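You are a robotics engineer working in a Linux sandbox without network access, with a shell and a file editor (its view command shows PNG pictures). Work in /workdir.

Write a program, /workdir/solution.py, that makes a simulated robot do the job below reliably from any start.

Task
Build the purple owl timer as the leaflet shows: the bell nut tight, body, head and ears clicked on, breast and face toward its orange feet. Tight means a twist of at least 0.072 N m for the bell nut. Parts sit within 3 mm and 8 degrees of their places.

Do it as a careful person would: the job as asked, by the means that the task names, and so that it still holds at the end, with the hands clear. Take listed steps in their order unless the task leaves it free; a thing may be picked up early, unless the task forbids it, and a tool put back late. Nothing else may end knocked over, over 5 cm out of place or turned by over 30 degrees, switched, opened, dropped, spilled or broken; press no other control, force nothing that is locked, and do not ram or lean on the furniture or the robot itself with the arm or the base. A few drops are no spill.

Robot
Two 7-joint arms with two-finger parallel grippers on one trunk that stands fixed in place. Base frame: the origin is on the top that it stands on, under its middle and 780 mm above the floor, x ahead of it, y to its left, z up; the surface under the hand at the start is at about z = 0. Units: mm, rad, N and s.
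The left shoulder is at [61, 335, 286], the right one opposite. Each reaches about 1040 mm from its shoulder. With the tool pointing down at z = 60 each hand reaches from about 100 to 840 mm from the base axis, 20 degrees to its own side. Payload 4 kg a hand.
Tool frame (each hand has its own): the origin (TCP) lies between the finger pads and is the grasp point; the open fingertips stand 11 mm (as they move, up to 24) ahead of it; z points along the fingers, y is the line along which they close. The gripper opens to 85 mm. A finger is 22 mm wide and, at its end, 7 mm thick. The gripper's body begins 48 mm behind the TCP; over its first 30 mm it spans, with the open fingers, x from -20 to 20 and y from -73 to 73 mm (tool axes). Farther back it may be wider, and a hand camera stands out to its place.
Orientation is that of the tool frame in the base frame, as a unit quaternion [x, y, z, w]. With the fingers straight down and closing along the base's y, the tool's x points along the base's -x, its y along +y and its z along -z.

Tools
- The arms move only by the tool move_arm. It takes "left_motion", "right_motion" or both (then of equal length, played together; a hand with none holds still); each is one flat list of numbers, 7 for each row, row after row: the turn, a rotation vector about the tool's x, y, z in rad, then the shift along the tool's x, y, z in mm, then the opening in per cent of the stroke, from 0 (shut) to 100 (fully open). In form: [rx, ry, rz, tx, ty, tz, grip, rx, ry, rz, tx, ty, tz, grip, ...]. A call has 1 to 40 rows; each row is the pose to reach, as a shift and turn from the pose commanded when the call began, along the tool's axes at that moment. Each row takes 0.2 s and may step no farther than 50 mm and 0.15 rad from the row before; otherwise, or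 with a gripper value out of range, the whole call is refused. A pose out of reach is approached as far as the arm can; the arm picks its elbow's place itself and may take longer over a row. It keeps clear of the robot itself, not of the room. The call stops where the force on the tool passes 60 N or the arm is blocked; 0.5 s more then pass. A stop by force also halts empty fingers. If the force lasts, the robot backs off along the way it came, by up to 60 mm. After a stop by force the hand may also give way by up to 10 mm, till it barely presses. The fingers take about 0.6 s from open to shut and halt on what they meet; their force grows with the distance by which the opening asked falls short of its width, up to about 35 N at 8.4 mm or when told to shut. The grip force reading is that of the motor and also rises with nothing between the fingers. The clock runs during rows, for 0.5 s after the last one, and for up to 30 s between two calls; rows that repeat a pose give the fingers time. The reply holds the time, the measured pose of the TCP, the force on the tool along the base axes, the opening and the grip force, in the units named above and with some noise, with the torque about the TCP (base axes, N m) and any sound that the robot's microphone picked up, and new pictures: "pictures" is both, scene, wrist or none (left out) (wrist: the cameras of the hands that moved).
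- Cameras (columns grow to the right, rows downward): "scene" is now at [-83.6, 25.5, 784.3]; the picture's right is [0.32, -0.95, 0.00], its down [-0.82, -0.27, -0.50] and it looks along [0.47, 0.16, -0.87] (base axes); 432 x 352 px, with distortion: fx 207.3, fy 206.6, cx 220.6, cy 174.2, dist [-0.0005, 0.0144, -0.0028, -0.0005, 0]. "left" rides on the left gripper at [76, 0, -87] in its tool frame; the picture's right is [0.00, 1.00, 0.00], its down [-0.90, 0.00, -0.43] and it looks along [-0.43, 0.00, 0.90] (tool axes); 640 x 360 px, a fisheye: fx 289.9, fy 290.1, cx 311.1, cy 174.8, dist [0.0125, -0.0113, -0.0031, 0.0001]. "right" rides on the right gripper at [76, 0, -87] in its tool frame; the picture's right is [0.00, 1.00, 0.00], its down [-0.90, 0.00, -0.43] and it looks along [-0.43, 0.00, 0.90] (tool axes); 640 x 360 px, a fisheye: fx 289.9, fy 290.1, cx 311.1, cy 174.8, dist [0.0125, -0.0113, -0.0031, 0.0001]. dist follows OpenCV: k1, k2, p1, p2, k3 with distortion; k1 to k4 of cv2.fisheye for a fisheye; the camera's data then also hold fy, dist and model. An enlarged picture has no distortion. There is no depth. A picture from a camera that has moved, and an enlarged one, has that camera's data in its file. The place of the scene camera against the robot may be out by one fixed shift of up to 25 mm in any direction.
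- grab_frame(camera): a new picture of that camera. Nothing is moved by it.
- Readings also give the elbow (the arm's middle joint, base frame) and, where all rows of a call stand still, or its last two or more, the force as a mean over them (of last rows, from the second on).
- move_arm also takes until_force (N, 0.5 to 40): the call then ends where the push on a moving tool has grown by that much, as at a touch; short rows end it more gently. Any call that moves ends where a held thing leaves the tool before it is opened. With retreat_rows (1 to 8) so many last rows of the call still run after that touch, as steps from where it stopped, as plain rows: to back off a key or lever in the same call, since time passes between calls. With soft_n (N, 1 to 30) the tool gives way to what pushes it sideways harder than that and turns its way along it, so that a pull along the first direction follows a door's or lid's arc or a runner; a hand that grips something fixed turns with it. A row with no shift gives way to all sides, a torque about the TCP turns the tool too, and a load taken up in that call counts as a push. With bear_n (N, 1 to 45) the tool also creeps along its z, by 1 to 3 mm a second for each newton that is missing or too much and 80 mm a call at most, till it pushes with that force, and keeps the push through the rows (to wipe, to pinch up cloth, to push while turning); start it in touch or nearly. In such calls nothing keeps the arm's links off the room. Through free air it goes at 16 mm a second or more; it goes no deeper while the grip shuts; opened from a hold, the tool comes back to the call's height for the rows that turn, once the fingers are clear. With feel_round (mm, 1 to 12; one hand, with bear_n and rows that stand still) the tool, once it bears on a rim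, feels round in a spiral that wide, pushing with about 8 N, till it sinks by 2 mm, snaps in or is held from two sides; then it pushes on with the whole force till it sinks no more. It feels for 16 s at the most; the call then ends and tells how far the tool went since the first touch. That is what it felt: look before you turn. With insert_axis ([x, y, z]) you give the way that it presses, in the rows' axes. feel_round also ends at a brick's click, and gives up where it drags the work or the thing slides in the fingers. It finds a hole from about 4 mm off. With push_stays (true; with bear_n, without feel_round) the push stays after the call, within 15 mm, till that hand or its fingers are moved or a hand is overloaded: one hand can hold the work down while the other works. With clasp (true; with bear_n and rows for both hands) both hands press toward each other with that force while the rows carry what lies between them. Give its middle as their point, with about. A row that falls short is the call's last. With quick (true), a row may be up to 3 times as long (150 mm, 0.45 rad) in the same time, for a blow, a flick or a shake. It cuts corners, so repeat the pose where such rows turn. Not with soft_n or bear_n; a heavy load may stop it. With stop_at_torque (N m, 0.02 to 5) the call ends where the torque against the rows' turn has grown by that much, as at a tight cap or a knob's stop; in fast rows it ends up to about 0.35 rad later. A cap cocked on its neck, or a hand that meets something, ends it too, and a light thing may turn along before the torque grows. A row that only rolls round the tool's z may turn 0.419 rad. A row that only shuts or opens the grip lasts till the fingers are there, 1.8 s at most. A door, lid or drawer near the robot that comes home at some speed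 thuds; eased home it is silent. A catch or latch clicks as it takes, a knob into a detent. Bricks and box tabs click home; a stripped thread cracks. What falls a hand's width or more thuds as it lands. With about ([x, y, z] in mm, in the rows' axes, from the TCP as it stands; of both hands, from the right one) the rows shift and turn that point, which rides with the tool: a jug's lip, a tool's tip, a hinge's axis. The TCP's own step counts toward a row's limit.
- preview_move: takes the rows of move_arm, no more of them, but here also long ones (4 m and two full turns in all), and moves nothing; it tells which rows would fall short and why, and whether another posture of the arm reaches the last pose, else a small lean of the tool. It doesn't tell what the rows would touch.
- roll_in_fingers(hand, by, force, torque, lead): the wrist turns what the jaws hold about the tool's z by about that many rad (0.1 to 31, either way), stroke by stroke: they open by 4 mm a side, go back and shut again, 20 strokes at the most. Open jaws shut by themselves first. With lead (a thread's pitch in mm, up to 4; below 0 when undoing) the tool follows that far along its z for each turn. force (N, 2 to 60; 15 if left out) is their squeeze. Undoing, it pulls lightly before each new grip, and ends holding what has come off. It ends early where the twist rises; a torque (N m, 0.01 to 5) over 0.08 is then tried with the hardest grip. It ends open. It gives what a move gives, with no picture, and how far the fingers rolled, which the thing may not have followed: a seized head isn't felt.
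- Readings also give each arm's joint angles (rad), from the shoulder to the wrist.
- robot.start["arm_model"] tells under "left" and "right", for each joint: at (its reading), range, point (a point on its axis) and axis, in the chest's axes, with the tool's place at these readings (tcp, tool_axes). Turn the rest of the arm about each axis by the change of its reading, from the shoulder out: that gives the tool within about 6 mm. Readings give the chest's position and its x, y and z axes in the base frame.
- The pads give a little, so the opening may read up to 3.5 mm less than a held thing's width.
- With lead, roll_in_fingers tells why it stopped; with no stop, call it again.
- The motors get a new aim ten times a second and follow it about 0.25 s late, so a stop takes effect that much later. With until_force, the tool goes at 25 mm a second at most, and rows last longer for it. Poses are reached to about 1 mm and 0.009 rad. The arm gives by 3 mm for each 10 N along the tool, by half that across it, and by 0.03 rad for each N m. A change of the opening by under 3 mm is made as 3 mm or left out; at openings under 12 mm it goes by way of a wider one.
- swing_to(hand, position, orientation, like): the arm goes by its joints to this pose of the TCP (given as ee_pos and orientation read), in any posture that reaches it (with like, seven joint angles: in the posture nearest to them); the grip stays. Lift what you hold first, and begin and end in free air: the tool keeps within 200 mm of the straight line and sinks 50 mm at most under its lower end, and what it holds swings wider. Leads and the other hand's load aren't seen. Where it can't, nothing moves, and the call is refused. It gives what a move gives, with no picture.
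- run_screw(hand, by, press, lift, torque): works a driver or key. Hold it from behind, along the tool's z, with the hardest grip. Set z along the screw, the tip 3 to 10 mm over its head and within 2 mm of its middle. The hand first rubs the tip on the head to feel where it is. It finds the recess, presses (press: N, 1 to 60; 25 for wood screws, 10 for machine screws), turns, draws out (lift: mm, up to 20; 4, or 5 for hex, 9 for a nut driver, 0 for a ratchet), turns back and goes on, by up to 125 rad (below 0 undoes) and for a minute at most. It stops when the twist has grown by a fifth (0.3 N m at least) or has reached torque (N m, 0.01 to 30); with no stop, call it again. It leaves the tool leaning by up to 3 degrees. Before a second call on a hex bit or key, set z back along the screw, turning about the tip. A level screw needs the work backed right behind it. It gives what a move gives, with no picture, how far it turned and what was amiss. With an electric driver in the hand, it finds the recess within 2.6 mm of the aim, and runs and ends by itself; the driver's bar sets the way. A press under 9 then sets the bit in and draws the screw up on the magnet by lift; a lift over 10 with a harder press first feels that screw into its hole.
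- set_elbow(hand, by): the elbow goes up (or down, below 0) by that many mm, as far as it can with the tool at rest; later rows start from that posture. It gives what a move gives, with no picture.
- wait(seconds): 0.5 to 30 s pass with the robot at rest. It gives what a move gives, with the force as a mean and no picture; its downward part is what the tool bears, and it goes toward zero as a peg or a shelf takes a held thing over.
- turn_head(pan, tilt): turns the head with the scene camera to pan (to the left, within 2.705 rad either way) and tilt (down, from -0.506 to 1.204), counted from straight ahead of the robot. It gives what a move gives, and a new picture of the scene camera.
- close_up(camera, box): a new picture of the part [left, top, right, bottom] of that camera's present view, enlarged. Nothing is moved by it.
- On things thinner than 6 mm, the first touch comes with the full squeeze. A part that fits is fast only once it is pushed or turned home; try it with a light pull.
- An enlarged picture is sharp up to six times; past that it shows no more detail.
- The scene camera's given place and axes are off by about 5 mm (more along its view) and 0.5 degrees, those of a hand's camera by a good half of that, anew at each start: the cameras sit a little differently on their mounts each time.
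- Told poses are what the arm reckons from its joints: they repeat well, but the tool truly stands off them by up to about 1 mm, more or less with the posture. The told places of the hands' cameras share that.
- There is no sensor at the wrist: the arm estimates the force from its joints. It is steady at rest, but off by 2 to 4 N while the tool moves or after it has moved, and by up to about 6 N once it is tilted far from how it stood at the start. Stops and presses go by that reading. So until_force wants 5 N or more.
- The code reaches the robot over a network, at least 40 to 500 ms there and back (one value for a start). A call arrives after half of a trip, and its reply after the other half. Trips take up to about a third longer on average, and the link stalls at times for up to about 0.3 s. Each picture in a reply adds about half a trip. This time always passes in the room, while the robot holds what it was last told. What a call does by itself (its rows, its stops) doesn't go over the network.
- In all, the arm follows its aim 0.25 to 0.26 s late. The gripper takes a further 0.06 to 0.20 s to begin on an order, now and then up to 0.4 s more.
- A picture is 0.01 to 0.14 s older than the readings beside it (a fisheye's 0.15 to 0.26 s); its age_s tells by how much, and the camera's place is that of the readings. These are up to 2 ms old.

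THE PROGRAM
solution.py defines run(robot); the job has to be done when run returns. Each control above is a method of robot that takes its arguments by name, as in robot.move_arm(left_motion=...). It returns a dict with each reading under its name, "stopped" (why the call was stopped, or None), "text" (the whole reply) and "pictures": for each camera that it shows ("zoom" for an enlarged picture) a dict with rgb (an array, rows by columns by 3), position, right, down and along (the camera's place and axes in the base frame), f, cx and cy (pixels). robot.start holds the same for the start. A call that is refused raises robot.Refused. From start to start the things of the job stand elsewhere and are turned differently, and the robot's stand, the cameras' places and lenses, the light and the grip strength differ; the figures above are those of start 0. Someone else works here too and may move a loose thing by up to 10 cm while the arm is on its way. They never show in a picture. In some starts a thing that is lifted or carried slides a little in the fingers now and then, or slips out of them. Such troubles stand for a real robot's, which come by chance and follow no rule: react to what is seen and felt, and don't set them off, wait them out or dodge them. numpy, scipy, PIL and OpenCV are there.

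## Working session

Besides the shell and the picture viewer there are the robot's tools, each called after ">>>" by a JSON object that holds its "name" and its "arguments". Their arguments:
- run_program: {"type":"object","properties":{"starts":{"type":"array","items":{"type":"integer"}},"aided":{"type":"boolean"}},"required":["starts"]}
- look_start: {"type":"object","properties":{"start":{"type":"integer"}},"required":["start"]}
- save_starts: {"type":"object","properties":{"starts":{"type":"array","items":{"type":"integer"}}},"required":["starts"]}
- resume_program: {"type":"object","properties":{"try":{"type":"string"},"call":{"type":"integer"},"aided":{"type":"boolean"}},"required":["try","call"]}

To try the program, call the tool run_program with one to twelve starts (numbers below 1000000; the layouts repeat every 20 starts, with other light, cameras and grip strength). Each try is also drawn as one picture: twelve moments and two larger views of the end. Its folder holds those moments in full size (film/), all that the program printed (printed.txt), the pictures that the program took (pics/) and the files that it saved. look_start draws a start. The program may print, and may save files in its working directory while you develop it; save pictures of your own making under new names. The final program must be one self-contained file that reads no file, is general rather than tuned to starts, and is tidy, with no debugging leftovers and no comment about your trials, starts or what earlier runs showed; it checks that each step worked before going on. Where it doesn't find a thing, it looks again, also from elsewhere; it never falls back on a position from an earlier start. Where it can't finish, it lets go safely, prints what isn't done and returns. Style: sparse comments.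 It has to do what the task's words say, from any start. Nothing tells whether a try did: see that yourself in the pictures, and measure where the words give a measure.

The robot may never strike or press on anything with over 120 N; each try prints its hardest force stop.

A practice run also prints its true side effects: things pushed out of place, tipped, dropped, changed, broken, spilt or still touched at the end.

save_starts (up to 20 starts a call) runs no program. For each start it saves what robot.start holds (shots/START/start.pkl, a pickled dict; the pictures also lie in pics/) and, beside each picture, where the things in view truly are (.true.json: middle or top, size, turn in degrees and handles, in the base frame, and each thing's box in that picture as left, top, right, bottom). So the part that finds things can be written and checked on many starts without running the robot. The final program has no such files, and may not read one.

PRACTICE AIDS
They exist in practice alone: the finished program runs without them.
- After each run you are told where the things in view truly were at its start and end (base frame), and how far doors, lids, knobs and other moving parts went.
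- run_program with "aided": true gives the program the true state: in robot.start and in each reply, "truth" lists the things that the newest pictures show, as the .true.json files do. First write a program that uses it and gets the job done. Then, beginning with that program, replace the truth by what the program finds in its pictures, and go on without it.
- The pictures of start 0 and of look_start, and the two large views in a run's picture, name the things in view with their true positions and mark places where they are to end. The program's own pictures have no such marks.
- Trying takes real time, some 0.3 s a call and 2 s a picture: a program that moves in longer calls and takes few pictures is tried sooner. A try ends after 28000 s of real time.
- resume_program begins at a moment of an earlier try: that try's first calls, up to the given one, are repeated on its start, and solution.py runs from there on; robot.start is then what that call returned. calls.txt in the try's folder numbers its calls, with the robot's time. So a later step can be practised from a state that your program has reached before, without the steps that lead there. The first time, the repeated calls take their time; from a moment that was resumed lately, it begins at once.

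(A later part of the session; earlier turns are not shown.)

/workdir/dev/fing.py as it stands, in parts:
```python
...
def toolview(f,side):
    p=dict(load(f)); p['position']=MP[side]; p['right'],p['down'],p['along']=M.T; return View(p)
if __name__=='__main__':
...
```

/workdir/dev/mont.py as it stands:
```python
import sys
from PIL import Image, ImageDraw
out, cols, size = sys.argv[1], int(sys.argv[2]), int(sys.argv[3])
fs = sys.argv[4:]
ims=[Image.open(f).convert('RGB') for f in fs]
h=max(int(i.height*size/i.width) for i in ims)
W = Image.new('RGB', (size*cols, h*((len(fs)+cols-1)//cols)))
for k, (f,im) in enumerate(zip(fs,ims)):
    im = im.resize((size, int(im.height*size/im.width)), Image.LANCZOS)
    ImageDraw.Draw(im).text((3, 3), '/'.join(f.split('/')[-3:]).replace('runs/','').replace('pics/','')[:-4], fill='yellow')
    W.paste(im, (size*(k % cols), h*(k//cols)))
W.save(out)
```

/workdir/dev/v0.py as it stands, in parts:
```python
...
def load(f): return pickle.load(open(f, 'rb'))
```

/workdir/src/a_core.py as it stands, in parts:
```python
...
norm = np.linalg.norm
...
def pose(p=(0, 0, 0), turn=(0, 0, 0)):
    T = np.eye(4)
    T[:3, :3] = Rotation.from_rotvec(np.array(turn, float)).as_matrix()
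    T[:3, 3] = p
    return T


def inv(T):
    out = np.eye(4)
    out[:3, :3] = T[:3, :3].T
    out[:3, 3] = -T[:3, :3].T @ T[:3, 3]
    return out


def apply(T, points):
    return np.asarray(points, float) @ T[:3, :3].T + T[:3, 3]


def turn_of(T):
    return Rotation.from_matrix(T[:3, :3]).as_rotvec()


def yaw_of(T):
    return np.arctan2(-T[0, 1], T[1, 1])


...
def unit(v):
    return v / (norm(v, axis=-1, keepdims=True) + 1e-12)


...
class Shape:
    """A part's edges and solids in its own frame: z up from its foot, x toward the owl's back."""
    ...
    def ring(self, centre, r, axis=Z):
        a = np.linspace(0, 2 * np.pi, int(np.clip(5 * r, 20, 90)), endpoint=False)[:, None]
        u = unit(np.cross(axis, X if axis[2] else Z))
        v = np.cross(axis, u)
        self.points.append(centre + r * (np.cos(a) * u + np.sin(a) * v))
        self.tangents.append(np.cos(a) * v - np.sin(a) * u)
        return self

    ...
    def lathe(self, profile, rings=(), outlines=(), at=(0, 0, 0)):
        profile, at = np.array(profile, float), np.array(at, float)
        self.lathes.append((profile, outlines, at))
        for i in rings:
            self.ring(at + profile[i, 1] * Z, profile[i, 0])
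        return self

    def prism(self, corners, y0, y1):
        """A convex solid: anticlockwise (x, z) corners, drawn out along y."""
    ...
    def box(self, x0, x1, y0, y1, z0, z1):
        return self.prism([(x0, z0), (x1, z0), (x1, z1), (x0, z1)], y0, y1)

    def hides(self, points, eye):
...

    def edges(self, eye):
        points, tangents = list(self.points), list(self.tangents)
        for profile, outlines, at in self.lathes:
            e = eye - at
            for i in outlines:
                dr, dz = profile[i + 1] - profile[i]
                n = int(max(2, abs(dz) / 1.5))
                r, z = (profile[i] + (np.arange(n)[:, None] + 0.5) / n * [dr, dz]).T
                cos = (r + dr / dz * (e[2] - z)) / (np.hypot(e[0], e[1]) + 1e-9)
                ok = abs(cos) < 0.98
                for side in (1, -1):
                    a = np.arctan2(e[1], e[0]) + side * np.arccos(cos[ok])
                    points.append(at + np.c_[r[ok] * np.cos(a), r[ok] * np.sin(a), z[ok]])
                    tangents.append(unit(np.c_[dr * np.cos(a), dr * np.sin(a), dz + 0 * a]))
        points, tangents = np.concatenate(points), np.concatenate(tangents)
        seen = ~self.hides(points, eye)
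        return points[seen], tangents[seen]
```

>>> {"name": "run_program", "arguments": {"starts": [0,2], "aided": true}}

```text
start 0: the program ran to its end; ended at 23 s after 24 calls; force stops 0; side effects: none; picture: runs/008_start0/film.png
truly, at the start (base frame, mm): gold gear middle [195.0, 222.0, 43.0], turned -90.0 degrees; white gear middle [195.0, 277.0, 43.0], turned -90.0 degrees; red gear middle [195.0, 332.0, 43.0], turned -90.0 degrees; spring barrel middle [205.0, 12.0, 43.0], turned -90.0 degrees; gear bridge middle [215.0, -73.0, 42.0], turned -90.0 degrees; timer bell middle [275.0, 247.0, 41.0], turned -90.0 degrees; owl wing middle [385.0, -93.0, 59.0], turned -90.0 degrees; owl wing middle [385.0, -33.0, 59.0], turned -90.0 degrees; bell nut middle [275.0, 327.0, 42.0], turned -90.0 degrees; owl body middle [375.0, 297.0, 66.0], turned -90.0 degrees; owl head middle [376.0, 176.0, 58.0], turned -90.0 degrees; ear tuft middle [305.0, -43.0, 46.0], turned -90.0 degrees; ear tuft middle [305.0, -95.0, 46.0], turned -90.0 degrees; salt spout flap middle [471.0, -221.0, 137.0], turned to -0.0 degrees (shut 0.0, open 55.0); timer base middle [339.0, 62.0, 66.0], turned -90.0 degrees; salt canister middle [486.0, -218.0, 68.0], turned -43.0 degrees
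truly, at the end (base frame, mm): gold gear middle [195.0, 222.0, 43.0], turned -90.0 degrees; white gear middle [195.0, 277.0, 43.0], turned -90.0 degrees; red gear middle [195.0, 332.0, 43.0], turned -90.0 degrees; spring barrel middle [205.0, 12.0, 43.0], turned -90.0 degrees; gear bridge middle [215.0, -73.0, 42.0], turned -90.0 degrees; timer bell middle [275.0, 247.0, 41.0], turned -90.0 degrees; owl wing middle [385.0, -93.0, 59.0], turned -90.0 degrees; owl wing middle [385.0, -33.0, 59.0], turned -90.0 degrees; bell nut middle [275.0, 327.0, 42.0], turned -90.0 degrees; owl body middle [375.0, 297.0, 66.0], turned -90.0 degrees; owl head middle [376.0, 176.0, 58.0], turned -90.0 degrees; ear tuft middle [305.0, -43.0, 46.0], turned -90.0 degrees; ear tuft middle [305.0, -95.0, 46.0], turned -90.0 degrees; timer base middle [339.0, 62.0, 66.0], turned -90.0 degrees; maple block middle [295.0, 122.0, 23.0], turned -90.0 degrees; owl leaflet middle [557.0, 119.0, 133.0], turned -87.0 degrees
truly, parts that move: salt spout flap turns from 0 (shut) to 55 (open) degrees: -0 at the start, -0 to -0 on the way, -0 at the end
, 'foot_top_z': [0.0, 45.0]}, {'name': 'owl leaflet', 'centre': [557.0, 119.0, 133.0], 'size': [420.0, 193.0, 265.0], 'yaw': -87.0, 'tilt': 0, 'foot_top_z': [0.0, 265.0]}], 'pictures': {}}
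{'stopped': None, 'text': 'every row is in reach', 'every row is in reach': '', 'truth': [{'name': 'gold gear', 'centre': [195.0, 222.0, 43.0], 'size': [19.0, 18.0, 13.0], 'yaw': -90.0, 'tilt': 0, 'foot_top_z': [36.0, 49.0]}, {'name': 'white gear', 'centre': [195.0, 277.0, 43.0], 'size': [17.0, 16.0, 13.0], 'yaw': -90.0, 'tilt': 0, 'foot_top_z': [36.0, 49.0]}, {'name': 'red gear', 'centre': [195.0, 332.0, 43.0], 'size': [15.0, 14.0, 13.0], 'yaw': -90.0, 'tilt': 0, 'foot_top_z': [36.0, 49.0]}, {'name': 'spring barrel', 'centre': [205.0, 12.0, 43.0], 'size': [25.0, 24.0, 13.0], 'yaw': -90.0, 'tilt': 0, 'foot_top_z': [36.0, 49.0]}, {'name': 'gear bridge', 'centre': [215.0, -73.0, 42.0], 'size': [44.0, 37.0, 12.0], 'yaw': -90.0, 'tilt': 0, 'foot_top_z': [36.0, 48.0]}, {'name': 'timer bell', 'centre': [275.0, 247.0, 41.0], 'size': [43.0, 43.0, 10.0], 'yaw': -90.0, 'tilt': 0, 'foot_top_z': [36.0, 46.0]}, {'name': 'owl wing', 'centre': [385.0, -93.0, 59.0], 'size': [6.0, 26.0, 46.0], 'yaw': -90.0, 'tilt': 0, 'foot_top_z': [36.0, 82.0]}, {'name': 'owl wing', 'centre': [385.0, -33.0, 59.0], 'size': [6.0, 26.0, 46.0], 'yaw': -90.0, 'tilt': 0, 'foot_top_z': [36.0, 82.0]}, {'name': 'bell nut', 'centre': [275.0, 327.0, 42.0], 'size': [18.0, 18.0, 11.0], 'yaw': -90.0, 'tilt': 0, 'foot_top_z': [36.0, 47.0]}, {'name': 'owl body', 'centre': [375.0, 297.0, 66.0], 'size': [102.0, 79.0, 60.0], 'yaw': -90.0, 'tilt': 0, 'foot_top_z': [36.0, 96.0]}, {'name': 'owl head', 'centre': [376.0, 176.0, 58.0], 'size': [56.0, 64.0, 44.0], 'yaw': -90.0, 'tilt': 0, 'foot_top_z': [36.0, 80.0]}, {'name': 'ear tuft', 'centre': [305.0, -43.0, 46.0], 'size': [14.0, 13.0, 20.0], 'yaw': -90.0, 'tilt': 0, 'foot_top_z': [36.0, 56.0]}, {'name': 'ear tuft', 'centre': [305.0, -95.0, 46.0], 'size': [14.0, 13.0, 20.0],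 'yaw': -90.0, 'tilt': 0, 'foot_top_z': [36.0, 56.0]}, {'name': 'timer base', 'centre': [339.0, 62.0, 66.0], 'size': [76.0, 88.0, 60.0], 'yaw': -90.0, 'tilt': 0, 'foot_top_z': [36.0, 96.0]}, {'name': 'maple block', 'centre': [295.0, 122.0, 23.0], 'size': [520.0, 270.0, 45.0], 'yaw': -90.0, 'tilt': 0, 'foot_top_z': [0.0, 45.0]}, {'name': 'owl leaflet', 'centre': [557.0, 119.0, 133.0], 'size': [420.0, 193.0, 265.0], 'yaw': -87.0, 'tilt': 0, 'foot_top_z': [0.0, 265.0]}], 'pictures': {}}
['Refused', 'start']

start 2: the program ran to its end; ended at 24 s after 24 calls; force stops 0; side effects: none; picture: runs/008_start2/film.png
truly, at the start (base frame, mm): gold gear middle [195.0, 222.0, 43.0], turned -90.0 degrees; white gear middle [195.0, 277.0, 43.0], turned -90.0 degrees; red gear middle [195.0, 332.0, 43.0], turned -90.0 degrees; spring barrel middle [205.0, 12.0, 43.0], turned -90.0 degrees; gear bridge middle [216.0, -73.0, 42.0], turned -90.0 degrees; timer bell middle [275.0, 247.0, 41.0], turned -90.0 degrees; owl wing middle [385.0, -93.0, 59.0], turned -90.0 degrees; owl wing middle [385.0, -33.0, 59.0], turned -90.0 degrees; bell nut middle [275.0, 327.0, 42.0], turned -90.0 degrees; owl body middle [375.0, 297.0, 66.0], turned -90.0 degrees; owl head middle [376.0, 176.0, 58.0], turned -90.0 degrees; ear tuft middle [305.0, -43.0, 46.0], turned -90.0 degrees; ear tuft middle [305.0, -95.0, 46.0], turned -90.0 degrees; salt spout flap middle [471.0, -220.0, 137.0], turned to -0.0 degrees (shut 0.0, open 55.0); owl leaflet middle [568.0, 147.0, 133.0], turned -85.0 degrees; salt canister middle [486.0, -218.0, 68.0], turned -43.0 degrees
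truly, at the end (base frame, mm): gold gear middle [195.0, 222.0, 43.0], turned -90.0 degrees; white gear middle [195.0, 277.0, 43.0], turned -90.0 degrees; red gear middle [195.0, 332.0, 43.0], turned -90.0 degrees; spring barrel middle [205.0, 12.0, 43.0], turned -90.0 degrees; gear bridge middle [216.0, -73.0, 42.0], turned -90.0 degrees; timer bell middle [275.0, 247.0, 41.0], turned -90.0 degrees; owl wing middle [385.0, -93.0, 59.0], turned -90.0 degrees; owl wing middle [385.0, -33.0, 59.0], turned -90.0 degrees; bell nut middle [275.0, 327.0, 42.0], turned -90.0 degrees; owl body middle [375.0, 297.0, 66.0], turned -90.0 degrees; owl head middle [376.0, 176.0, 58.0], turned -90.0 degrees; ear tuft middle [305.0, -43.0, 46.0], turned -90.0 degrees; ear tuft middle [305.0, -95.0, 46.0], turned -90.0 degrees; timer base middle [339.0, 62.0, 66.0], turned -90.0 degrees; maple block middle [295.0, 122.0, 23.0], turned -90.0 degrees; owl leaflet middle [568.0, 147.0, 133.0], turned -85.0 degrees
truly, parts that move: salt spout flap turns from 0 (shut) to 55 (open) degrees: -0 at the start, -0 to -0 on the way, -0 at the end
, 'foot_top_z': [0.0, 45.0]}, {'name': 'owl leaflet', 'centre': [568.0, 147.0, 133.0], 'size': [420.0, 193.0, 265.0], 'yaw': -85.0, 'tilt': 0, 'foot_top_z': [0.0, 265.0]}], 'pictures': {}}
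{'stopped': None, 'text': 'every row is in reach', 'every row is in reach': '', 'truth': [{'name': 'gold gear', 'centre': [195.0, 222.0, 43.0], 'size': [19.0, 18.0, 13.0], 'yaw': -90.0, 'tilt': 0, 'foot_top_z': [36.0, 49.0]}, {'name': 'white gear', 'centre': [195.0, 277.0, 43.0], 'size': [17.0, 16.0, 13.0], 'yaw': -90.0, 'tilt': 0, 'foot_top_z': [36.0, 49.0]}, {'name': 'red gear', 'centre': [195.0, 332.0, 43.0], 'size': [15.0, 14.0, 13.0], 'yaw': -90.0, 'tilt': 0, 'foot_top_z': [36.0, 49.0]}, {'name': 'spring barrel', 'centre': [205.0, 12.0, 43.0], 'size': [25.0, 24.0, 13.0], 'yaw': -90.0, 'tilt': 0, 'foot_top_z': [36.0, 49.0]}, {'name': 'gear bridge', 'centre': [216.0, -73.0, 42.0], 'size': [44.0, 37.0, 12.0], 'yaw': -90.0, 'tilt': 0, 'foot_top_z': [36.0, 48.0]}, {'name': 'timer bell', 'centre': [275.0, 247.0, 41.0], 'size': [43.0, 43.0, 10.0], 'yaw': -90.0, 'tilt': 0, 'foot_top_z': [36.0, 46.0]}, {'name': 'owl wing', 'centre': [385.0, -93.0, 59.0], 'size': [6.0, 26.0, 46.0], 'yaw': -90.0, 'tilt': 0, 'foot_top_z': [36.0, 82.0]}, {'name': 'owl wing', 'centre': [385.0, -33.0, 59.0], 'size': [6.0, 26.0, 46.0], 'yaw': -90.0, 'tilt': 0, 'foot_top_z': [36.0, 82.0]}, {'name': 'bell nut', 'centre': [275.0, 327.0, 42.0], 'size': [18.0, 18.0, 11.0], 'yaw': -90.0, 'tilt': 0, 'foot_top_z': [36.0, 47.0]}, {'name': 'owl body', 'centre': [375.0, 297.0, 66.0], 'size': [102.0, 79.0, 60.0], 'yaw': -90.0, 'tilt': 0, 'foot_top_z': [36.0, 96.0]}, {'name': 'owl head', 'centre': [376.0, 176.0, 58.0], 'size': [56.0, 64.0, 44.0], 'yaw': -90.0, 'tilt': 0, 'foot_top_z': [36.0, 80.0]}, {'name': 'ear tuft', 'centre': [305.0, -43.0, 46.0], 'size': [14.0, 13.0, 20.0], 'yaw': -90.0, 'tilt': 0, 'foot_top_z': [36.0, 56.0]}, {'name': 'ear tuft', 'centre': [305.0, -95.0, 46.0], 'size': [14.0, 13.0, 20.0],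 'yaw': -90.0, 'tilt': 0, 'foot_top_z': [36.0, 56.0]}, {'name': 'timer base', 'centre': [339.0, 62.0, 66.0], 'size': [76.0, 88.0, 60.0], 'yaw': -90.0, 'tilt': 0, 'foot_top_z': [36.0, 96.0]}, {'name': 'maple block', 'centre': [295.0, 122.0, 23.0], 'size': [520.0, 270.0, 45.0], 'yaw': -90.0, 'tilt': 0, 'foot_top_z': [0.0, 45.0]}, {'name': 'owl leaflet', 'centre': [568.0, 147.0, 133.0], 'size': [420.0, 193.0, 265.0], 'yaw': -85.0, 'tilt': 0, 'foot_top_z': [0.0, 265.0]}], 'pictures': {}}
['Refused', 'start']
```

```bash
cd /workdir; ls -lt --time-style=full-iso runs | head -4; ls runs/008*/pics
```

```text
total 32
drwxr-xr-x 4 agent agent 4096 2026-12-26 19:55:53.317354535 +0000 008_start0
drwxr-xr-x 4 agent agent 4096 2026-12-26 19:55:50.381354667 +0000 008_start2
drwxr-xr-x 4 agent agent 4096 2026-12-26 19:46:53.985378756 +0000 007_start0
runs/008_start0/pics:
000_left.json
000_left.png
000_right.json
000_right.png
000_scene.json
000_scene.png
003_zoom.json
003_zoom.png

runs/008_start2/pics:
000_left.json
000_left.png
000_right.json
000_right.png
000_scene.json
000_scene.png
004_zoom.json
004_zoom.png
```

```bash
cd /workdir; sed "s/'truth.*//" runs/008_start0/printed.txt | cut -c1-600; sed "s/'truth.*//" runs/008_start2/printed.txt | cut -c1-300 | sed -n 2,20p; ls -l --time-style=full-iso runs/008*/pics runs/008*/calls.txt | cut -c30-; python3 dev/mont.py pics/m1.png 2 640 runs/008*/pics/*zoom.png
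```

```text
{'stopped': None, 'text': '2.68 times; it has an f, cx and cy of its own', '2.68 times; it has an f, cx and cy of its own': '', 
arrive [-0.4  0.1 -0.2] [-1.13 -1.65 -1.81] [0.6 1.  1.1] 4.9
wait [0.1 0.  0.3] [-1.13 -1.65 -4.59] [0.8 1.3 1.6] 6.2
wait [0.1 0.  0.2] [-1.13 -1.65 -4.59] [0.8 1.3 1.6] 7.4
null [0.1 0.  0.2] [-1.13 -1.65 -4.59] [0.8 1.3 1.6] 8.3
null [0.1 0.  0.2] [-1.13 -1.65 -4.59] [0.8 1.3 1.7] 9.1
[0.3, 0, 0] [-0.2  0.   0.2] [-1.13 -1.65 -4.59] [0.8 1.3 1.6] 9.9
[0.3, 0, 0] [-0.5  0.   0.2] [-1.13 -1.65 -4.59] [0.8 1.3 1.6] 10.8
[0, 0.3, 0] [0.5 0.1 0.3] [-1.13 -1.65 -4.59] [0.7 1.  0.9] 11.6
[0, 0, -10] [ 0.3 -0.1 -0.3] [-1.13 -1.65 -4.59] [0.5 1.6 2.5] 12.6
[0, 0, -10] [-0.5  0.1  0. ] [-1.13 -1.65 -4.59] [0.2 0.3 2.6] 13.4
[0, 0, -10] [-0.5  0.  -0.3] [-1.13 -1.65 -4.59] [1.8 0.  1.1] 14.3
[1, 0, 0] [ 0.4 -0.1  0. ] [-1.13 -1.65 -4.59] [ 2.2 -0.8  1.7] 15.1
[0, 0, -3] [ 0.3 -0.3 -0.3] [-1.13 -1.65 -4.59] [ 1.8 -1.4  1.7] 15.9
[0, 0, -3] [ 0.4 -0.1 -0.6] [ 0.52 -2.78 -4.59] [1.6 0.1 1.8] 16.8
[30, 0, 0] [ 0.4  0.5 -0.5] [ 0.52 -2.78 -4.59] [0.2 2.9 1.3] 17.6
[0, 0, -10] [ 0.5 -0.5 -0.4] [ 0.52 -2.78 -4.59] [-0.7  2.3  2.7] 18.6
guard [0.  0.4 0. ] [-1.13 -1.65 -4.59] [-0.4  0.8  3.3] 20.0
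guard [-0.2  0.  -0.1] [-1.13 -1.65 -4.59] [3.1 0.5 1.6] 21.5
guard [-0.2 -0.1 -0.1] [-1.13 -1.65 -4.59] [1.2 1.3 2.8] 22.9
{'stopped': None, 'text': 'right hand would fall short: row 2, 4 (row 2: the arm would meet the other arm; short by 9.0 mm and 0.0 rad; no clear posture reaches the last pose from here; it does with the tool turned by [0.489, 0.192, 0.0] rad about the base axes)', 'right hand would fall short': 'row 2, 4 (row 2: the arm would meet the other arm; short by 9.0 mm and 0.0 rad; no clear posture reaches the last pose from here; it does with the tool turned by [0.489, 0.192, 0.0] rad about the base axes)', 
{'stopped': None, 'text': 'every row is in reach', 'every row is in reach': '', 
{'stopped': None, 'text': 'every row is in reach', 'every row is in reach': '', 
['Refused', 'start']
arrive [ 0.1  0.9 -0.1] [ 2.17 -3.91  0.97] [ 1.1 -1.2  0.5] 6.8
wait [0.  0.7 0.3] [ 1.65 -1.13 -1.81] [ 0.4 -1.2  0. ] 8.1
wait [0.  0.7 0.2] [ 1.65 -1.13 -1.81] [ 0.4 -1.1 -0.1] 9.1
null [0.  0.7 0.2] [ 1.65 -1.13 -1.81] [ 0.5 -1.1 -0.2] 10.0
null [0.  0.7 0.2] [ 1.65 -1.13 -1.81] [ 0.4 -1.1 -0.2] 10.8
[0.3, 0, 0] [-0.3  0.7  0.2] [ 1.65 -1.13 -1.81] [ 0.4 -1.   0. ] 11.5
[0.3, 0, 0] [-0.6  0.7  0.2] [ 1.65 -1.13 -1.81] [ 0.4 -1.  -0.1] 12.4
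[0, 0.3, 0] [-0.6  0.4  0.2] [ 1.65 -1.13 -1.81] [ 0.4 -1.3 -0.2] 13.1
[0, 0, -10] [ 0.4 -0.1 -0.1] [ 1.65 -1.13 -1.81] [ 0.9 -1.3  1.4] 13.9
[0, 0, -10] [0.  0.2 0.1] [ 1.65 -1.13 -1.81] [-0.6  0.8  2. ] 14.7
[0, 0, -10] [-0.5  0.4  0.1] [ 1.65 -1.13 -4.59] [-1.1  0.8  1.6] 15.5
[1, 0, 0] [0.  0.4 0.2] [ 1.65 -1.13 -1.81] [-0.4 -0.5  1.8] 16.3
[0, 0, -3] [0.  0.6 0.3] [ 1.65 -1.13 -1.81] [-0.7  0.3  1.7] 17.1
[0, 0, -3] [ 0.3  0.9 -0.3] [ 1.65 -1.13 -1.81] [-0.6 -0.6  2.2] 17.9
[30, 0, 0] [0.1 0.2 0.1] [ 3.3  -2.26 -1.81] [-0.9 -0.8  0.5] 18.7
[0, 0, -10] [ 0.2  0.5 -0.4] [ 1.65 -1.13 -4.59] [-0.3 -0.8  0.2] 19.5
guard [ 0.3  0.1 -0.1] [ 1.65 -1.13 -1.81] [0.6 0.6 1.1] 20.9
guard [0.3 0.3 0. ] [ 1.65 -1.13 -1.81] [-0.6 -0.7  1.1] 22.3
guard [-0.3  0.5 -0.6] [ 1.65 -1.13 -1.81] [ 0.3 -0.5  1.9] 23.7
 1970-01-01 00:00:00.000000000 +0000 runs/008_start0/calls.txt
 1970-01-01 00:00:00.000000000 +0000 runs/008_start2/calls.txt



69 1970-01-01 00:00:00.000000000 +0000 000_left.json
97 1970-01-01 00:00:00.000000000 +0000 000_left.png
68 1970-01-01 00:00:00.000000000 +0000 000_right.json
15 1970-01-01 00:00:00.000000000 +0000 000_right.png
72 1970-01-01 00:00:00.000000000 +0000 000_scene.json
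93 1970-01-01 00:00:00.000000000 +0000 000_scene.png
92 1970-01-01 00:00:00.000000000 +0000 003_zoom.json
70 1970-01-01 00:00:00.000000000 +0000 003_zoom.png



67 1970-01-01 00:00:00.000000000 +0000 000_left.json
66 1970-01-01 00:00:00.000000000 +0000 000_left.png
67 1970-01-01 00:00:00.000000000 +0000 000_right.json
76 1970-01-01 00:00:00.000000000 +0000 000_right.png
71 1970-01-01 00:00:00.000000000 +0000 000_scene.json
12 1970-01-01 00:00:00.000000000 +0000 000_scene.png
91 1970-01-01 00:00:00.000000000 +0000 004_zoom.json
49 1970-01-01 00:00:00.000000000 +0000 004_zoom.png
```

View /workdir/pics/m1.png

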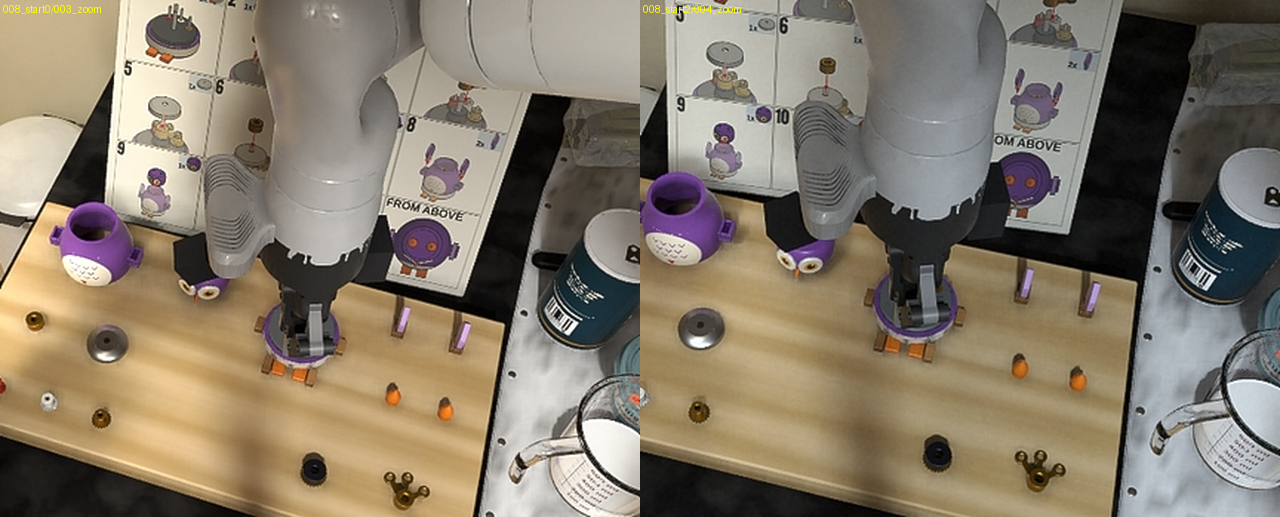

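```bash
cd /workdir; python3 - <<'E'
s=open('src/a_core.py').read()
i=s.index("    def edges(self, eye):")
s=s[:i]+'''    def edges(self, eye):
        points, tangents = list(self.points), list(self.tangents)
        for profile, outlines, at in self.lathes:
            for first, last in outlines:
                for p, t in outline(profile[first:last + 1], eye - at):
                    points.append(at + p)
                    tangents.append(t)
        points, tangents = np.concatenate(points), np.concatenate(tangents)
        seen = ~self.hides(points, eye)
        return points[seen], tangents[seen]


def outline(profile, eye):
    """The two silhouette lines of a smooth surface of revolution."""
    r, z = profile.T
    middles = (z[1:] + z[:-1]) / 2
    heights = np.linspace(z[0], z[-1], 400)
    radii = np.interp(heights, z, r)
    slopes = np.interp(heights, middles, np.diff(r) / np.diff(z))
    cos = (radii + slopes * (eye[2] - heights)) / (np.hypot(eye[0], eye[1]) + 1e-9)
    ok = abs(cos) < 1
    if ok.sum() < 3:
        return
    for side in (1, -1):
        a = np.arctan2(eye[1], eye[0]) + side * np.arccos(cos[ok])
        points = np.c_[radii[ok] * np.cos(a), radii[ok] * np.sin(a), heights[ok]]
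        steps = np.cross(np.diff(points, axis=0), unit(eye - points[1:]))
        pick = 1 + np.nonzero(np.diff(np.floor(np.cumsum(norm(steps, axis=1)) / 1.2 + 0.5)))[0]
        normals = np.c_[np.cos(a), np.sin(a), -slopes[ok]][pick]
        yield points[pick], unit(np.cross(normals, eye - points[pick]))


PINS = {"red": (18.7, 15.8), "white": (23.5, 0.0), "gold": (15.0, -16.9)}
PLATE, POST_TOP, PIN_TOP = 22.0, 60.0, 42.0


def base_shape():
    s = Shape().lathe([(0, 0), (38, 0), (38, 16), (34, 16), (34, 20.5), (32.5, PLATE), (3, PLATE),
                       (3, 58.5), (2, POST_TOP), (0, POST_TOP)], [2, 3, 4, 5, 8], [(1, 2), (6, 7)])
    for x, y in PINS.values():
        s.ring(np.array([x, y, PLATE + 0.1]), 5.2)
        s.lathe([(0, PLATE), (1.8, PLATE), (1.8, 40), (0.8, PIN_TOP), (0, PIN_TOP)], [], [(1, 2)], (x, y, 0))
    for side in (1, -1):
        s.line((-39, 4.2 * side, 4), (-50, 4.2 * side, 4), (-50, 18 * side, 4))
    return s


def sleeve_shape(radius, height, bore, mouth, teeth=0):
    foot = [(teeth, 0), (teeth, 3.2), (radius, 3.2)] if teeth else [(radius, 0)]
    n = len(foot)
    profile = [(bore, 0), *foot, (radius, height - 0.6), (radius - 0.6, height), (mouth, height),
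               (bore, height - mouth + bore)]
    return Shape().lathe(profile, [n, n + 1, n + 3, n + 4], [(n, n + 1)])


def bridge_shape():
    s = sleeve_shape(8.5, 12, 3.4, 4.65)
    for x, y in PINS.values():
        s.lathe([(2.5, 0), (5.5, 0), (5.5, 2.6), (5.1, 3), (3.6, 3), (2.5, 1.9)], [1, 2, 4, 5], [], (x, y, 0))
        along = unit(np.array([x, y, 0]))
        for side in (2.5, -2.5):
            edge = side * np.cross(Z, along) + 2.5 * Z
            s.line(edge + 9 * along, edge + (x, y, 0) - 5.5 * along)
    return s


def bell_shape():
    return Shape().lathe([(3.35, 8.4), (19, 5), (19, 0), (21, 0), (21, 6), (17.3, 8.6), (12, 10), (3.35, 10)],
                         [3, 4, 6, 7], [(3, 4)])


def body_shape():
    s = Shape().lathe([(34.5, 0), (38.1, 0), (39.6, 10), (39.3, 20), (37.2, 31), (32.6, 42), (27, 51), (27, 60),
                       (23.4, 60), (21.1, 56.2), (21.1, 50)], [1, 7, 8, 9], [(1, 6), (6, 7)])
    for k in (1, -1):
        s.box(-8.9, 8.9, 39 * k, 50.8 * k, 13.2, 24.5)
        for z in (13.2, 24.5):
            s.line((-8.9, 39 * k, z), (-8.9, 50.8 * k, z), (8.9, 50.8 * k, z), (8.9, 39 * k, z))
        s.line(*[(x, y * k, 24.5) for x, y in ((-6.3, 41.1), (-6.3, 48.1), (6.3, 48.1), (6.3, 41.1), (-6.3, 41.1))])
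        for x in (-8.9, 8.9):
            s.line((x, 50.8 * k, 13.2), (x, 50.8 * k, 24.5))
    return s


def head_shape():
    s = Shape().lathe([(0, 0), (20.5, 0), (20.5, 6), (25, 6), (27.5, 12), (28.1, 19), (28, 26), (26.6, 32),
                       (22.5, 38), (0, 38)], [8], [(3, 8)])
    for k in (1, -1):
        s.lathe([(0, 38), (3, 38), (3, 42), (2, 44), (0, 44)], [1, 3], [(1, 2)], (0, 13.5 * k, 0))
        for r in (11.1, 6.1):
            s.ring(np.array([-26.2, 11.95 * k, 21.8]), r, np.array([-0.913, 0.408 * k, 0]))
    return s


def wing_shape():
    corners = [(-6, 10), (6, 10), (13, 20), (12, 32), (0, 46.4), (-12, 32), (-13, 20)]
    s = Shape().prism(corners, -3, 3)
    for y in (-3, 3):
        s.line(*[(x, y, z) for x, z in corners[1:] + corners[:1]])
    for x, z in corners[2:]:
        for dy in (-0.5, 0, 0.5):
            s.line((x, dy - 2.5, z), (x, dy + 2.5, z))
    return s


def ear_shape():
    return Shape().lathe([(0, 0), (6.9, 0), (6.9, 7.5), (6.1, 11), (4.1, 15), (1, 20), (0, 20)],
                         [1, 2, 5], [(1, 2), (2, 5)])


def fingertip(width):
    """How far the fingertips stand ahead of the TCP at this opening."""
    return np.sqrt(57.15 ** 2 - (width / 2 - 5.7) ** 2) - 32.8


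def finger_boxes(width):
    """(half x, y from, y to, z from, z to) for the finger on the tool's +y side."""
    y, z = width / 2, fingertip(width)
    return [(11, y, y + 6.7, z - 37.5, z), (8, y + 6.7, y + 15, z - 30, z - 12),
            (14, y + 6.7, y + 22, z - 42, z - 30), (19.5, y + 0.5, y + 33, z - 80, z - 39)]


def finger_shape(width):
    s, tip = Shape(), fingertip(width)
    for k in (1, -1):
        for x, y0, y1, z0, z1 in finger_boxes(width):
            s.box(-x, x, k * y0, k * y1, z0, z1)
        y = width / 2 + 0.05
        for out in (1.53, 6.6):
            s.line((10.85, k * (y + out), tip - 4), (10.85, k * (y + out), tip - 34))
        s.line((6, k * y, tip), (-6, k * y, tip)).line((-10.85, k * y, tip - 4), (-10.85, k * y, tip - 21))
        for x, back in ((10.85, 37.25), (9.58, 1.27)) * 3:
            s.line((x, k * (y + 1.5), tip - back), (x, k * (y + 6.5), tip - back))
    return s
'''
open('src/a_core.py','w').write(s)
E
cat > src/b_view.py <<'E'


# ---------------------------------------------------------------- fitting shapes to pictures

def camera_of(picture):
    T = pose(picture["position"])
    T[:3, :3] = Rotation.from_matrix(np.c_[picture["right"], picture["down"], picture["along"]]).as_matrix()
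    return T


class View:
    """An undistorted picture with its camera's pose and the things that may block the sight."""

    def __init__(self, picture, camera, tool, width):
        self.rgb, self.f = picture["rgb"], picture["f"]
        self.centre = np.array([picture["cx"], picture["cy"]])
        self.camera, self.tool, self.width = camera, tool, width
        self.blockers = [(finger_shape(width), tool)]
        logs = np.log(cv2.GaussianBlur(self.rgb.astype(np.float32), (0, 0), 0.9) + 15)
        self.tones = np.dstack([0.6 * logs.mean(2), logs[..., 0] - logs[..., 1], logs[..., 1] - logs[..., 2]])
        self.tensors = {}

    def project(self, points):
        q = (points - self.camera[:3, 3]) @ self.camera[:3, :3]
        return self.centre + self.f * q[..., :2] / np.maximum(q[..., 2:], 1)

    def inside(self, uv):
        return ((uv > 3) & (uv < np.array(self.rgb.shape[1::-1]) - 4)).all(-1)

    def scale(self, T):
        return self.f / norm(T[:3, 3] - self.camera[:3, 3])

    def blocked(self, points):
        hidden = ~self.inside(self.project(points))
        for shape, T in self.blockers:
            hidden |= shape.hides(apply(inv(T), points), apply(inv(T), self.camera[:3, 3]))
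        return hidden

    def edges(self, shape, T):
        points, tangents = shape.edges(apply(inv(T), self.camera[:3, 3]))
        seen = ~self.blocked(apply(T, points))
        return points[seen], tangents[seen]

    def draw(self, poses, points, tangents):
        """Pixels and pixel normals of edge samples, for one pose or a stack of them."""
        turn = np.swapaxes(poses[..., :3, :3], -1, -2)
        world = points @ turn + poses[..., None, :3, 3]
        uv = self.project(world)
        return uv, unit(self.project(world + 0.05 * tangents @ turn) - uv)[..., ::-1] * (1, -1)

    def support(self, uv, normals, blur):
        """0 to 1 for each sample: how clearly the picture has an edge there that runs the same way."""
        blur = round(float(np.clip(blur, 0.8, 6)), 1)
        if blur not in self.tensors:
            smooth = cv2.GaussianBlur(self.tones, (0, 0), blur)
            gx, gy = (cv2.Sobel(smooth, -1, *d) * (blur + 0.5) / 8 for d in ((1, 0), (0, 1)))
            self.tensors[blur] = np.dstack([(gx * gx).sum(2), 2 * (gx * gy).sum(2), (gy * gy).sum(2)])
        ok = self.inside(uv)
        u, v = np.moveaxis(np.rint(uv * ok[..., None]).astype(int), -1, 0)
        xx, xy, yy = np.moveaxis(self.tensors[blur][v, u], -1, 0)
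        across = abs(xx * normals[..., 0] ** 2 + xy * normals[..., 0] * normals[..., 1] + yy * normals[..., 1] ** 2)
        across, along = np.sqrt(across), np.sqrt(abs(xx + yy - across))
        return ok * np.maximum(across - 1.5 * along, 0) / (across + 0.02)

    def offsets(self, uv, normals, reach):
        """Distance along each normal to the best edge within reach, and its weight."""
        steps = np.arange(-reach - 1.5, reach + 1.51, 0.5)
        q = (uv[:, None] + steps[:, None] * normals[:, None]).astype(np.float32)
        line = cv2.remap(self.tones, q[..., 0], q[..., 1], cv2.INTER_LINEAR, borderMode=cv2.BORDER_REPLICATE)
        slope, steps = norm(line[:, 4:] - line[:, :-4], axis=2), steps[2:-2]
        k = np.clip(np.argmax(slope * np.exp(-0.5 * (steps / reach) ** 2), 1), 1, len(steps) - 2)
        a, b, c = (slope[np.arange(len(k)), k + i] for i in (-1, 0, 1))
        shift = np.clip(0.5 * (a - c) / np.minimum(a - 2 * b + c, -1e-6), -1, 1)
        return steps[k] + 0.5 * shift, np.minimum(b / 0.12, 1) * ((b >= a) & (b >= c))


def nudged(frame, twists, T):
    """T moved by twists (shift, turn) that are given in frame."""
    twists = np.asarray(twists, float)
    moves = np.zeros(twists.shape[:-1] + (4, 4))
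    moves[..., :3, :3] = Rotation.from_rotvec(twists[..., 3:]).as_matrix()
    moves[..., :3, 3], moves[..., 3, 3] = twists[..., :3], 1
    return frame @ moves @ inv(frame) @ T


def refine(view, samples, T, frame, spread, start, reaches):
    twist, free = np.array(start, float), np.nonzero(spread)[0]
    prior = np.diag(1 / np.asarray(spread, float)[free] ** 2)
    for reach in reaches:
        trials = twist + np.vstack([np.zeros(6), 1e-4 * np.eye(6)[free]])
        uv, normals = view.draw(nudged(frame, trials, T), *samples)
        jacobian = ((uv[1:] - uv[0]) * normals[0]).sum(2).T / 1e-4
        offsets, weights = view.offsets(uv[0], normals[0], reach)
        step = np.zeros(len(free))
        for _ in range(5):
            w = weights / (1 + ((offsets - jacobian @ step) / (0.35 * reach)) ** 2)
            step = np.linalg.solve(jacobian.T * w @ jacobian + prior, jacobian.T * w @ offsets - prior @ twist[free])
        twist[free] += step
    return nudged(frame, twist, T)


def match(view, shape, T, blur=1.0):
    samples = view.edges(shape, T)
    return view.support(*view.draw(T, *samples), blur).mean() if len(samples[0]) >= 15 else 0.0


def fit(view, shape, T, span, spread, frame=None, step=0.5, tries=3):
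    """Searches +-span around T, then refines; both are twists in frame. Returns the pose and its match."""
    frame = T if frame is None else frame
    samples = view.edges(shape, T)
    if len(samples[0]) < 15:
        return T, 0.0
    size = max(norm(apply(inv(frame) @ T, samples[0]), axis=1).mean(), 5)
    steps = np.r_[[step] * 3, [step / size] * 3]
    grid = np.array(list(itertools.product(*[d * np.arange(-int(s / d), int(s / d) + 1) for s, d in zip(span, steps)])))
    few = [a[::1 + len(a) // 160] for a in samples]
    blur = 0.45 * step * view.scale(T)
    scores = np.concatenate([view.support(*view.draw(nudged(frame, part, T), *few), blur).mean(1)
                             for part in np.array_split(grid, 1 + len(grid) // 1500)])
    best = T, 0.0
    for _ in range(tries):
        if scores.max() <= 0:
            break
        start = grid[np.argmax(scores)]
        scores[(abs(grid - start) < 2.5 * steps).all(1)] = 0
        samples = view.edges(shape, nudged(frame, start, T))
        if len(samples[0]) >= 15:
            reach = float(np.clip(round(2.5 * blur), 3, 8))
            found = refine(view, samples, T, frame, spread, start, (reach, reach, 3, 2, 2))
            best = max(best, (found, match(view, shape, found)), key=lambda b: b[1])
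    return best
E
cat > dev/t1.py <<'E'
import pickle,glob,time
exec(open('src/a_core.py').read()+open('src/b_view.py').read())
np.set_printoptions(precision=3, suppress=True, linewidth=170)
t=np.arcsin(0.4305)
M=np.array([[0,-np.cos(t),-np.sin(t)],[1,0,0],[0,-np.sin(t),np.cos(t)]])
MP={'r':np.array([76.3,0,-87.7]),'l':np.array([76.3,0,-85.6])}
MT={}
for side in 'rl':
    told=pose(MP[side]); told[:3,:3]=M
    for g in (100,25,60):
        p=pickle.load(open(f'runs/007_start0/fin_{side}_{g}.pkl','rb'))
        v=View(p,told,np.eye(4),p['w']); v.blockers=[]
        s=finger_shape(p['w']); s.prisms=[]
        t0=time.time()
        T,sc=fit(v,s,np.eye(4),(8,8,0,0,0,0),(4,4,4,.006,.006,.006),frame=told,step=.7,tries=4)
        D=inv(told)@inv(T)@told
        print(side,g,turn_of(D)*1000,D[:3,3],'at tip',apply(inv(T),[0,0,24]),round(sc,2),round(time.time()-t0,2))
        MT[side]=(told,inv(T)@told)
SH=dict(base=(base_shape(),[345,62]),gold=(sleeve_shape(6,13,2.2,3.15,9.5),[195,222]),white=(sleeve_shape(6,13,2.2,3.15,8.5),[195,277]),barrel=(sleeve_shape(11,13,3.4,4.3,12.5),[205,12]),
 bridge=(bridge_shape(),[205,-73]),bell=(bell_shape(),[275,247]),nut=(sleeve_shape(8.8,11,3.2,4.1),[275,327]),body=(body_shape(),[375,297]),head=(head_shape(),[380,176]),wing=(wing_shape(),[385,-33]),ear=(ear_shape(),[305,-43]))
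for n,(s,c) in SH.items():
    for f in sorted(glob.glob(f'runs/006_start0/{n}_?_*.pkl')):
        p=pickle.load(open(f,'rb')); side=f.split('/')[-1].split('_')[1]; told,m=MT[side]
        tool=camera_of(p)@inv(told); v=View(p,tool@m,tool,85); t0=time.time()
        yw=n in('base','bridge','body','head','wing')
        T,sc=fit(v,s,pose([c[0]+3,c[1]-2,36],[0,0,.05*yw]),(6,6,0,0,0,.1*yw),(9,9,3*(n=='base'),0,0,.3*yw),step=1 if n in('base','body','head') else .5)
        print(f[16:-4].ljust(20),T[:3,3]-[*c,36],round(np.degrees(yaw_of(T)),2),round(sc,2),round(time.time()-t0,2))
E
python3 dev/t1.py
```

```text
r 100 [ 4.578  4.05  -1.173] [ 0.107  0.846 -1.246] at tip [ 0.285  0.673 22.858] 0.74 0.15
r 25 [-0.885  2.921 -0.33 ] [ 0.213  0.32  -1.281] at tip [ 0.164  0.611 22.638] 0.8 0.14
r 60 [ 1.613  3.191 -0.708] [ 0.197  0.61  -1.147] at tip [ 0.124  0.638 22.825] 0.8 0.13
l 100 [ 2.133 -0.874  6.552] [0.137 3.426 2.128] at tip [-3.773 -0.12  24.609] 0.84 0.13
l 25 [ 1.179 -2.299  6.667] [0.266 3.41  2.362] at tip [-3.964 -0.181 24.754] 0.84 0.14
l 60 [ 2.252 -1.448  6.55 ] [0.189 3.506 2.286] at tip [-3.9   -0.143 24.726] 0.84 0.13
base_l_-135_24       [-0.043 -0.759 -0.937] 0.41 0.73 0.28
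base_l_-180_25       [ 0.183 -0.686 -0.279] 0.57 0.75 0.29
base_l_-225_25       [-0.3   -0.939 -0.315] 0.59 0.73 0.28
base_l_-270_25       [-0.288 -0.724 -0.498] 0.54 0.71 0.28
base_l_-270_5        [-0.174 -0.52  -0.093] 0.35 0.74 0.27
base_l_-315_25       [ 0.027 -0.47  -0.161] 0.54 0.73 0.27
base_l_-90_0         [ 0.039 -0.475 -0.444] 0.34 0.74 0.27
base_l_-90_25        [-0.013 -0.821 -0.711] 0.46 0.73 0.27
base_r_-135_25       [-0.564  0.424  0.199] 0.4 0.73 0.27
base_r_-180_25       [-0.225  0.183  0.415] 0.41 0.74 0.27
base_r_-45_25        [-0.399  0.114  0.257] 0.23 0.72 0.27
base_r_-90_25        [-0.479  0.231  0.197] 0.49 0.72 0.27
base_r_-90_5         [-0.525  0.598  0.277] 0.3 0.73 0.28
base_r_0_0           [-1.092 -0.05   0.268] 0.15 0.73 0.26
base_r_0_25          [-0.663 -0.034 -0.344] 0.13 0.72 0.28
base_r_0_55          [0.686 0.622 0.002] 0.2 0.66 0.3
base_r_35_24         [-0.831 -0.067 -0.143] 0.31 0.73 0.28
gold_r_60_30         [0.066 0.442 0.   ] -0.0 0.64 0.13
gold_r_60_62         [0.99  2.031 0.   ] -0.0 0.5 0.13
white_r_60_30        [-0.28   0.465  0.   ] -0.0 0.61 0.13
white_r_60_62        [0.645 1.699 0.   ] -0.0 0.48 0.13
barrel_r_-90_25      [-0.337  0.178  0.   ] -0.0 0.71 0.14
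barrel_r_-90_62      [-0.595 -0.884  0.   ] -0.0 0.7 0.13
bridge_r_-90_25      [-0.52   0.192  0.   ] 0.57 0.66 0.38
bridge_r_-90_62      [-0.621 -0.551  0.   ] 0.54 0.53 0.32
bell_l_-150_25       [ 0.498 -0.119  0.   ] -0.0 0.58 0.15
bell_l_-90_0         [ 0.573 -0.751  0.   ] -0.0 0.73 0.13
bell_r_60_30         [-0.27   0.366  0.   ] -0.0 0.55 0.15
bell_r_60_62         [-0.24   0.445  0.   ] -0.0 0.6 0.14
nut_l_-150_25        [ 0.072 -0.706  0.   ] -0.0 0.53 0.14
nut_l_-90_0          [ 0.226 -0.944  0.   ] -0.0 0.54 0.13
nut_r_60_30          [0.766 1.039 0.   ] -0.0 0.39 0.13
nut_r_60_62          [0.305 0.881 0.   ] -0.0 0.57 0.13
body_l_-150_25       [ 0.295 -0.519  0.   ] 0.12 0.75 0.24
body_l_-90_0         [ 0.334 -0.771  0.   ] -0.07 0.76 0.2
body_r_30_62         [0.728 0.691 0.   ] -0.3 0.66 0.25
head_l_-150_25       [ 0.124 -0.826  0.   ] -0.03 0.59 0.24
head_l_-90_0         [ 0.045 -0.967  0.   ] -0.03 0.5 0.2
head_r_10_62         [0.173 0.035 0.   ] 0.53 0.57 0.21
wing_r_-90_25        [0.152 0.959 0.   ] -0.06 0.6 0.46
wing_r_-90_62        [-0.576  1.76   0.   ] -1.28 0.59 0.4
ear_r_-90_25         [-0.735  0.247  0.   ] -0.0 0.66 0.13
ear_r_-90_62         [-0.601 -0.637  0.   ] -0.0 0.64 0.13
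```

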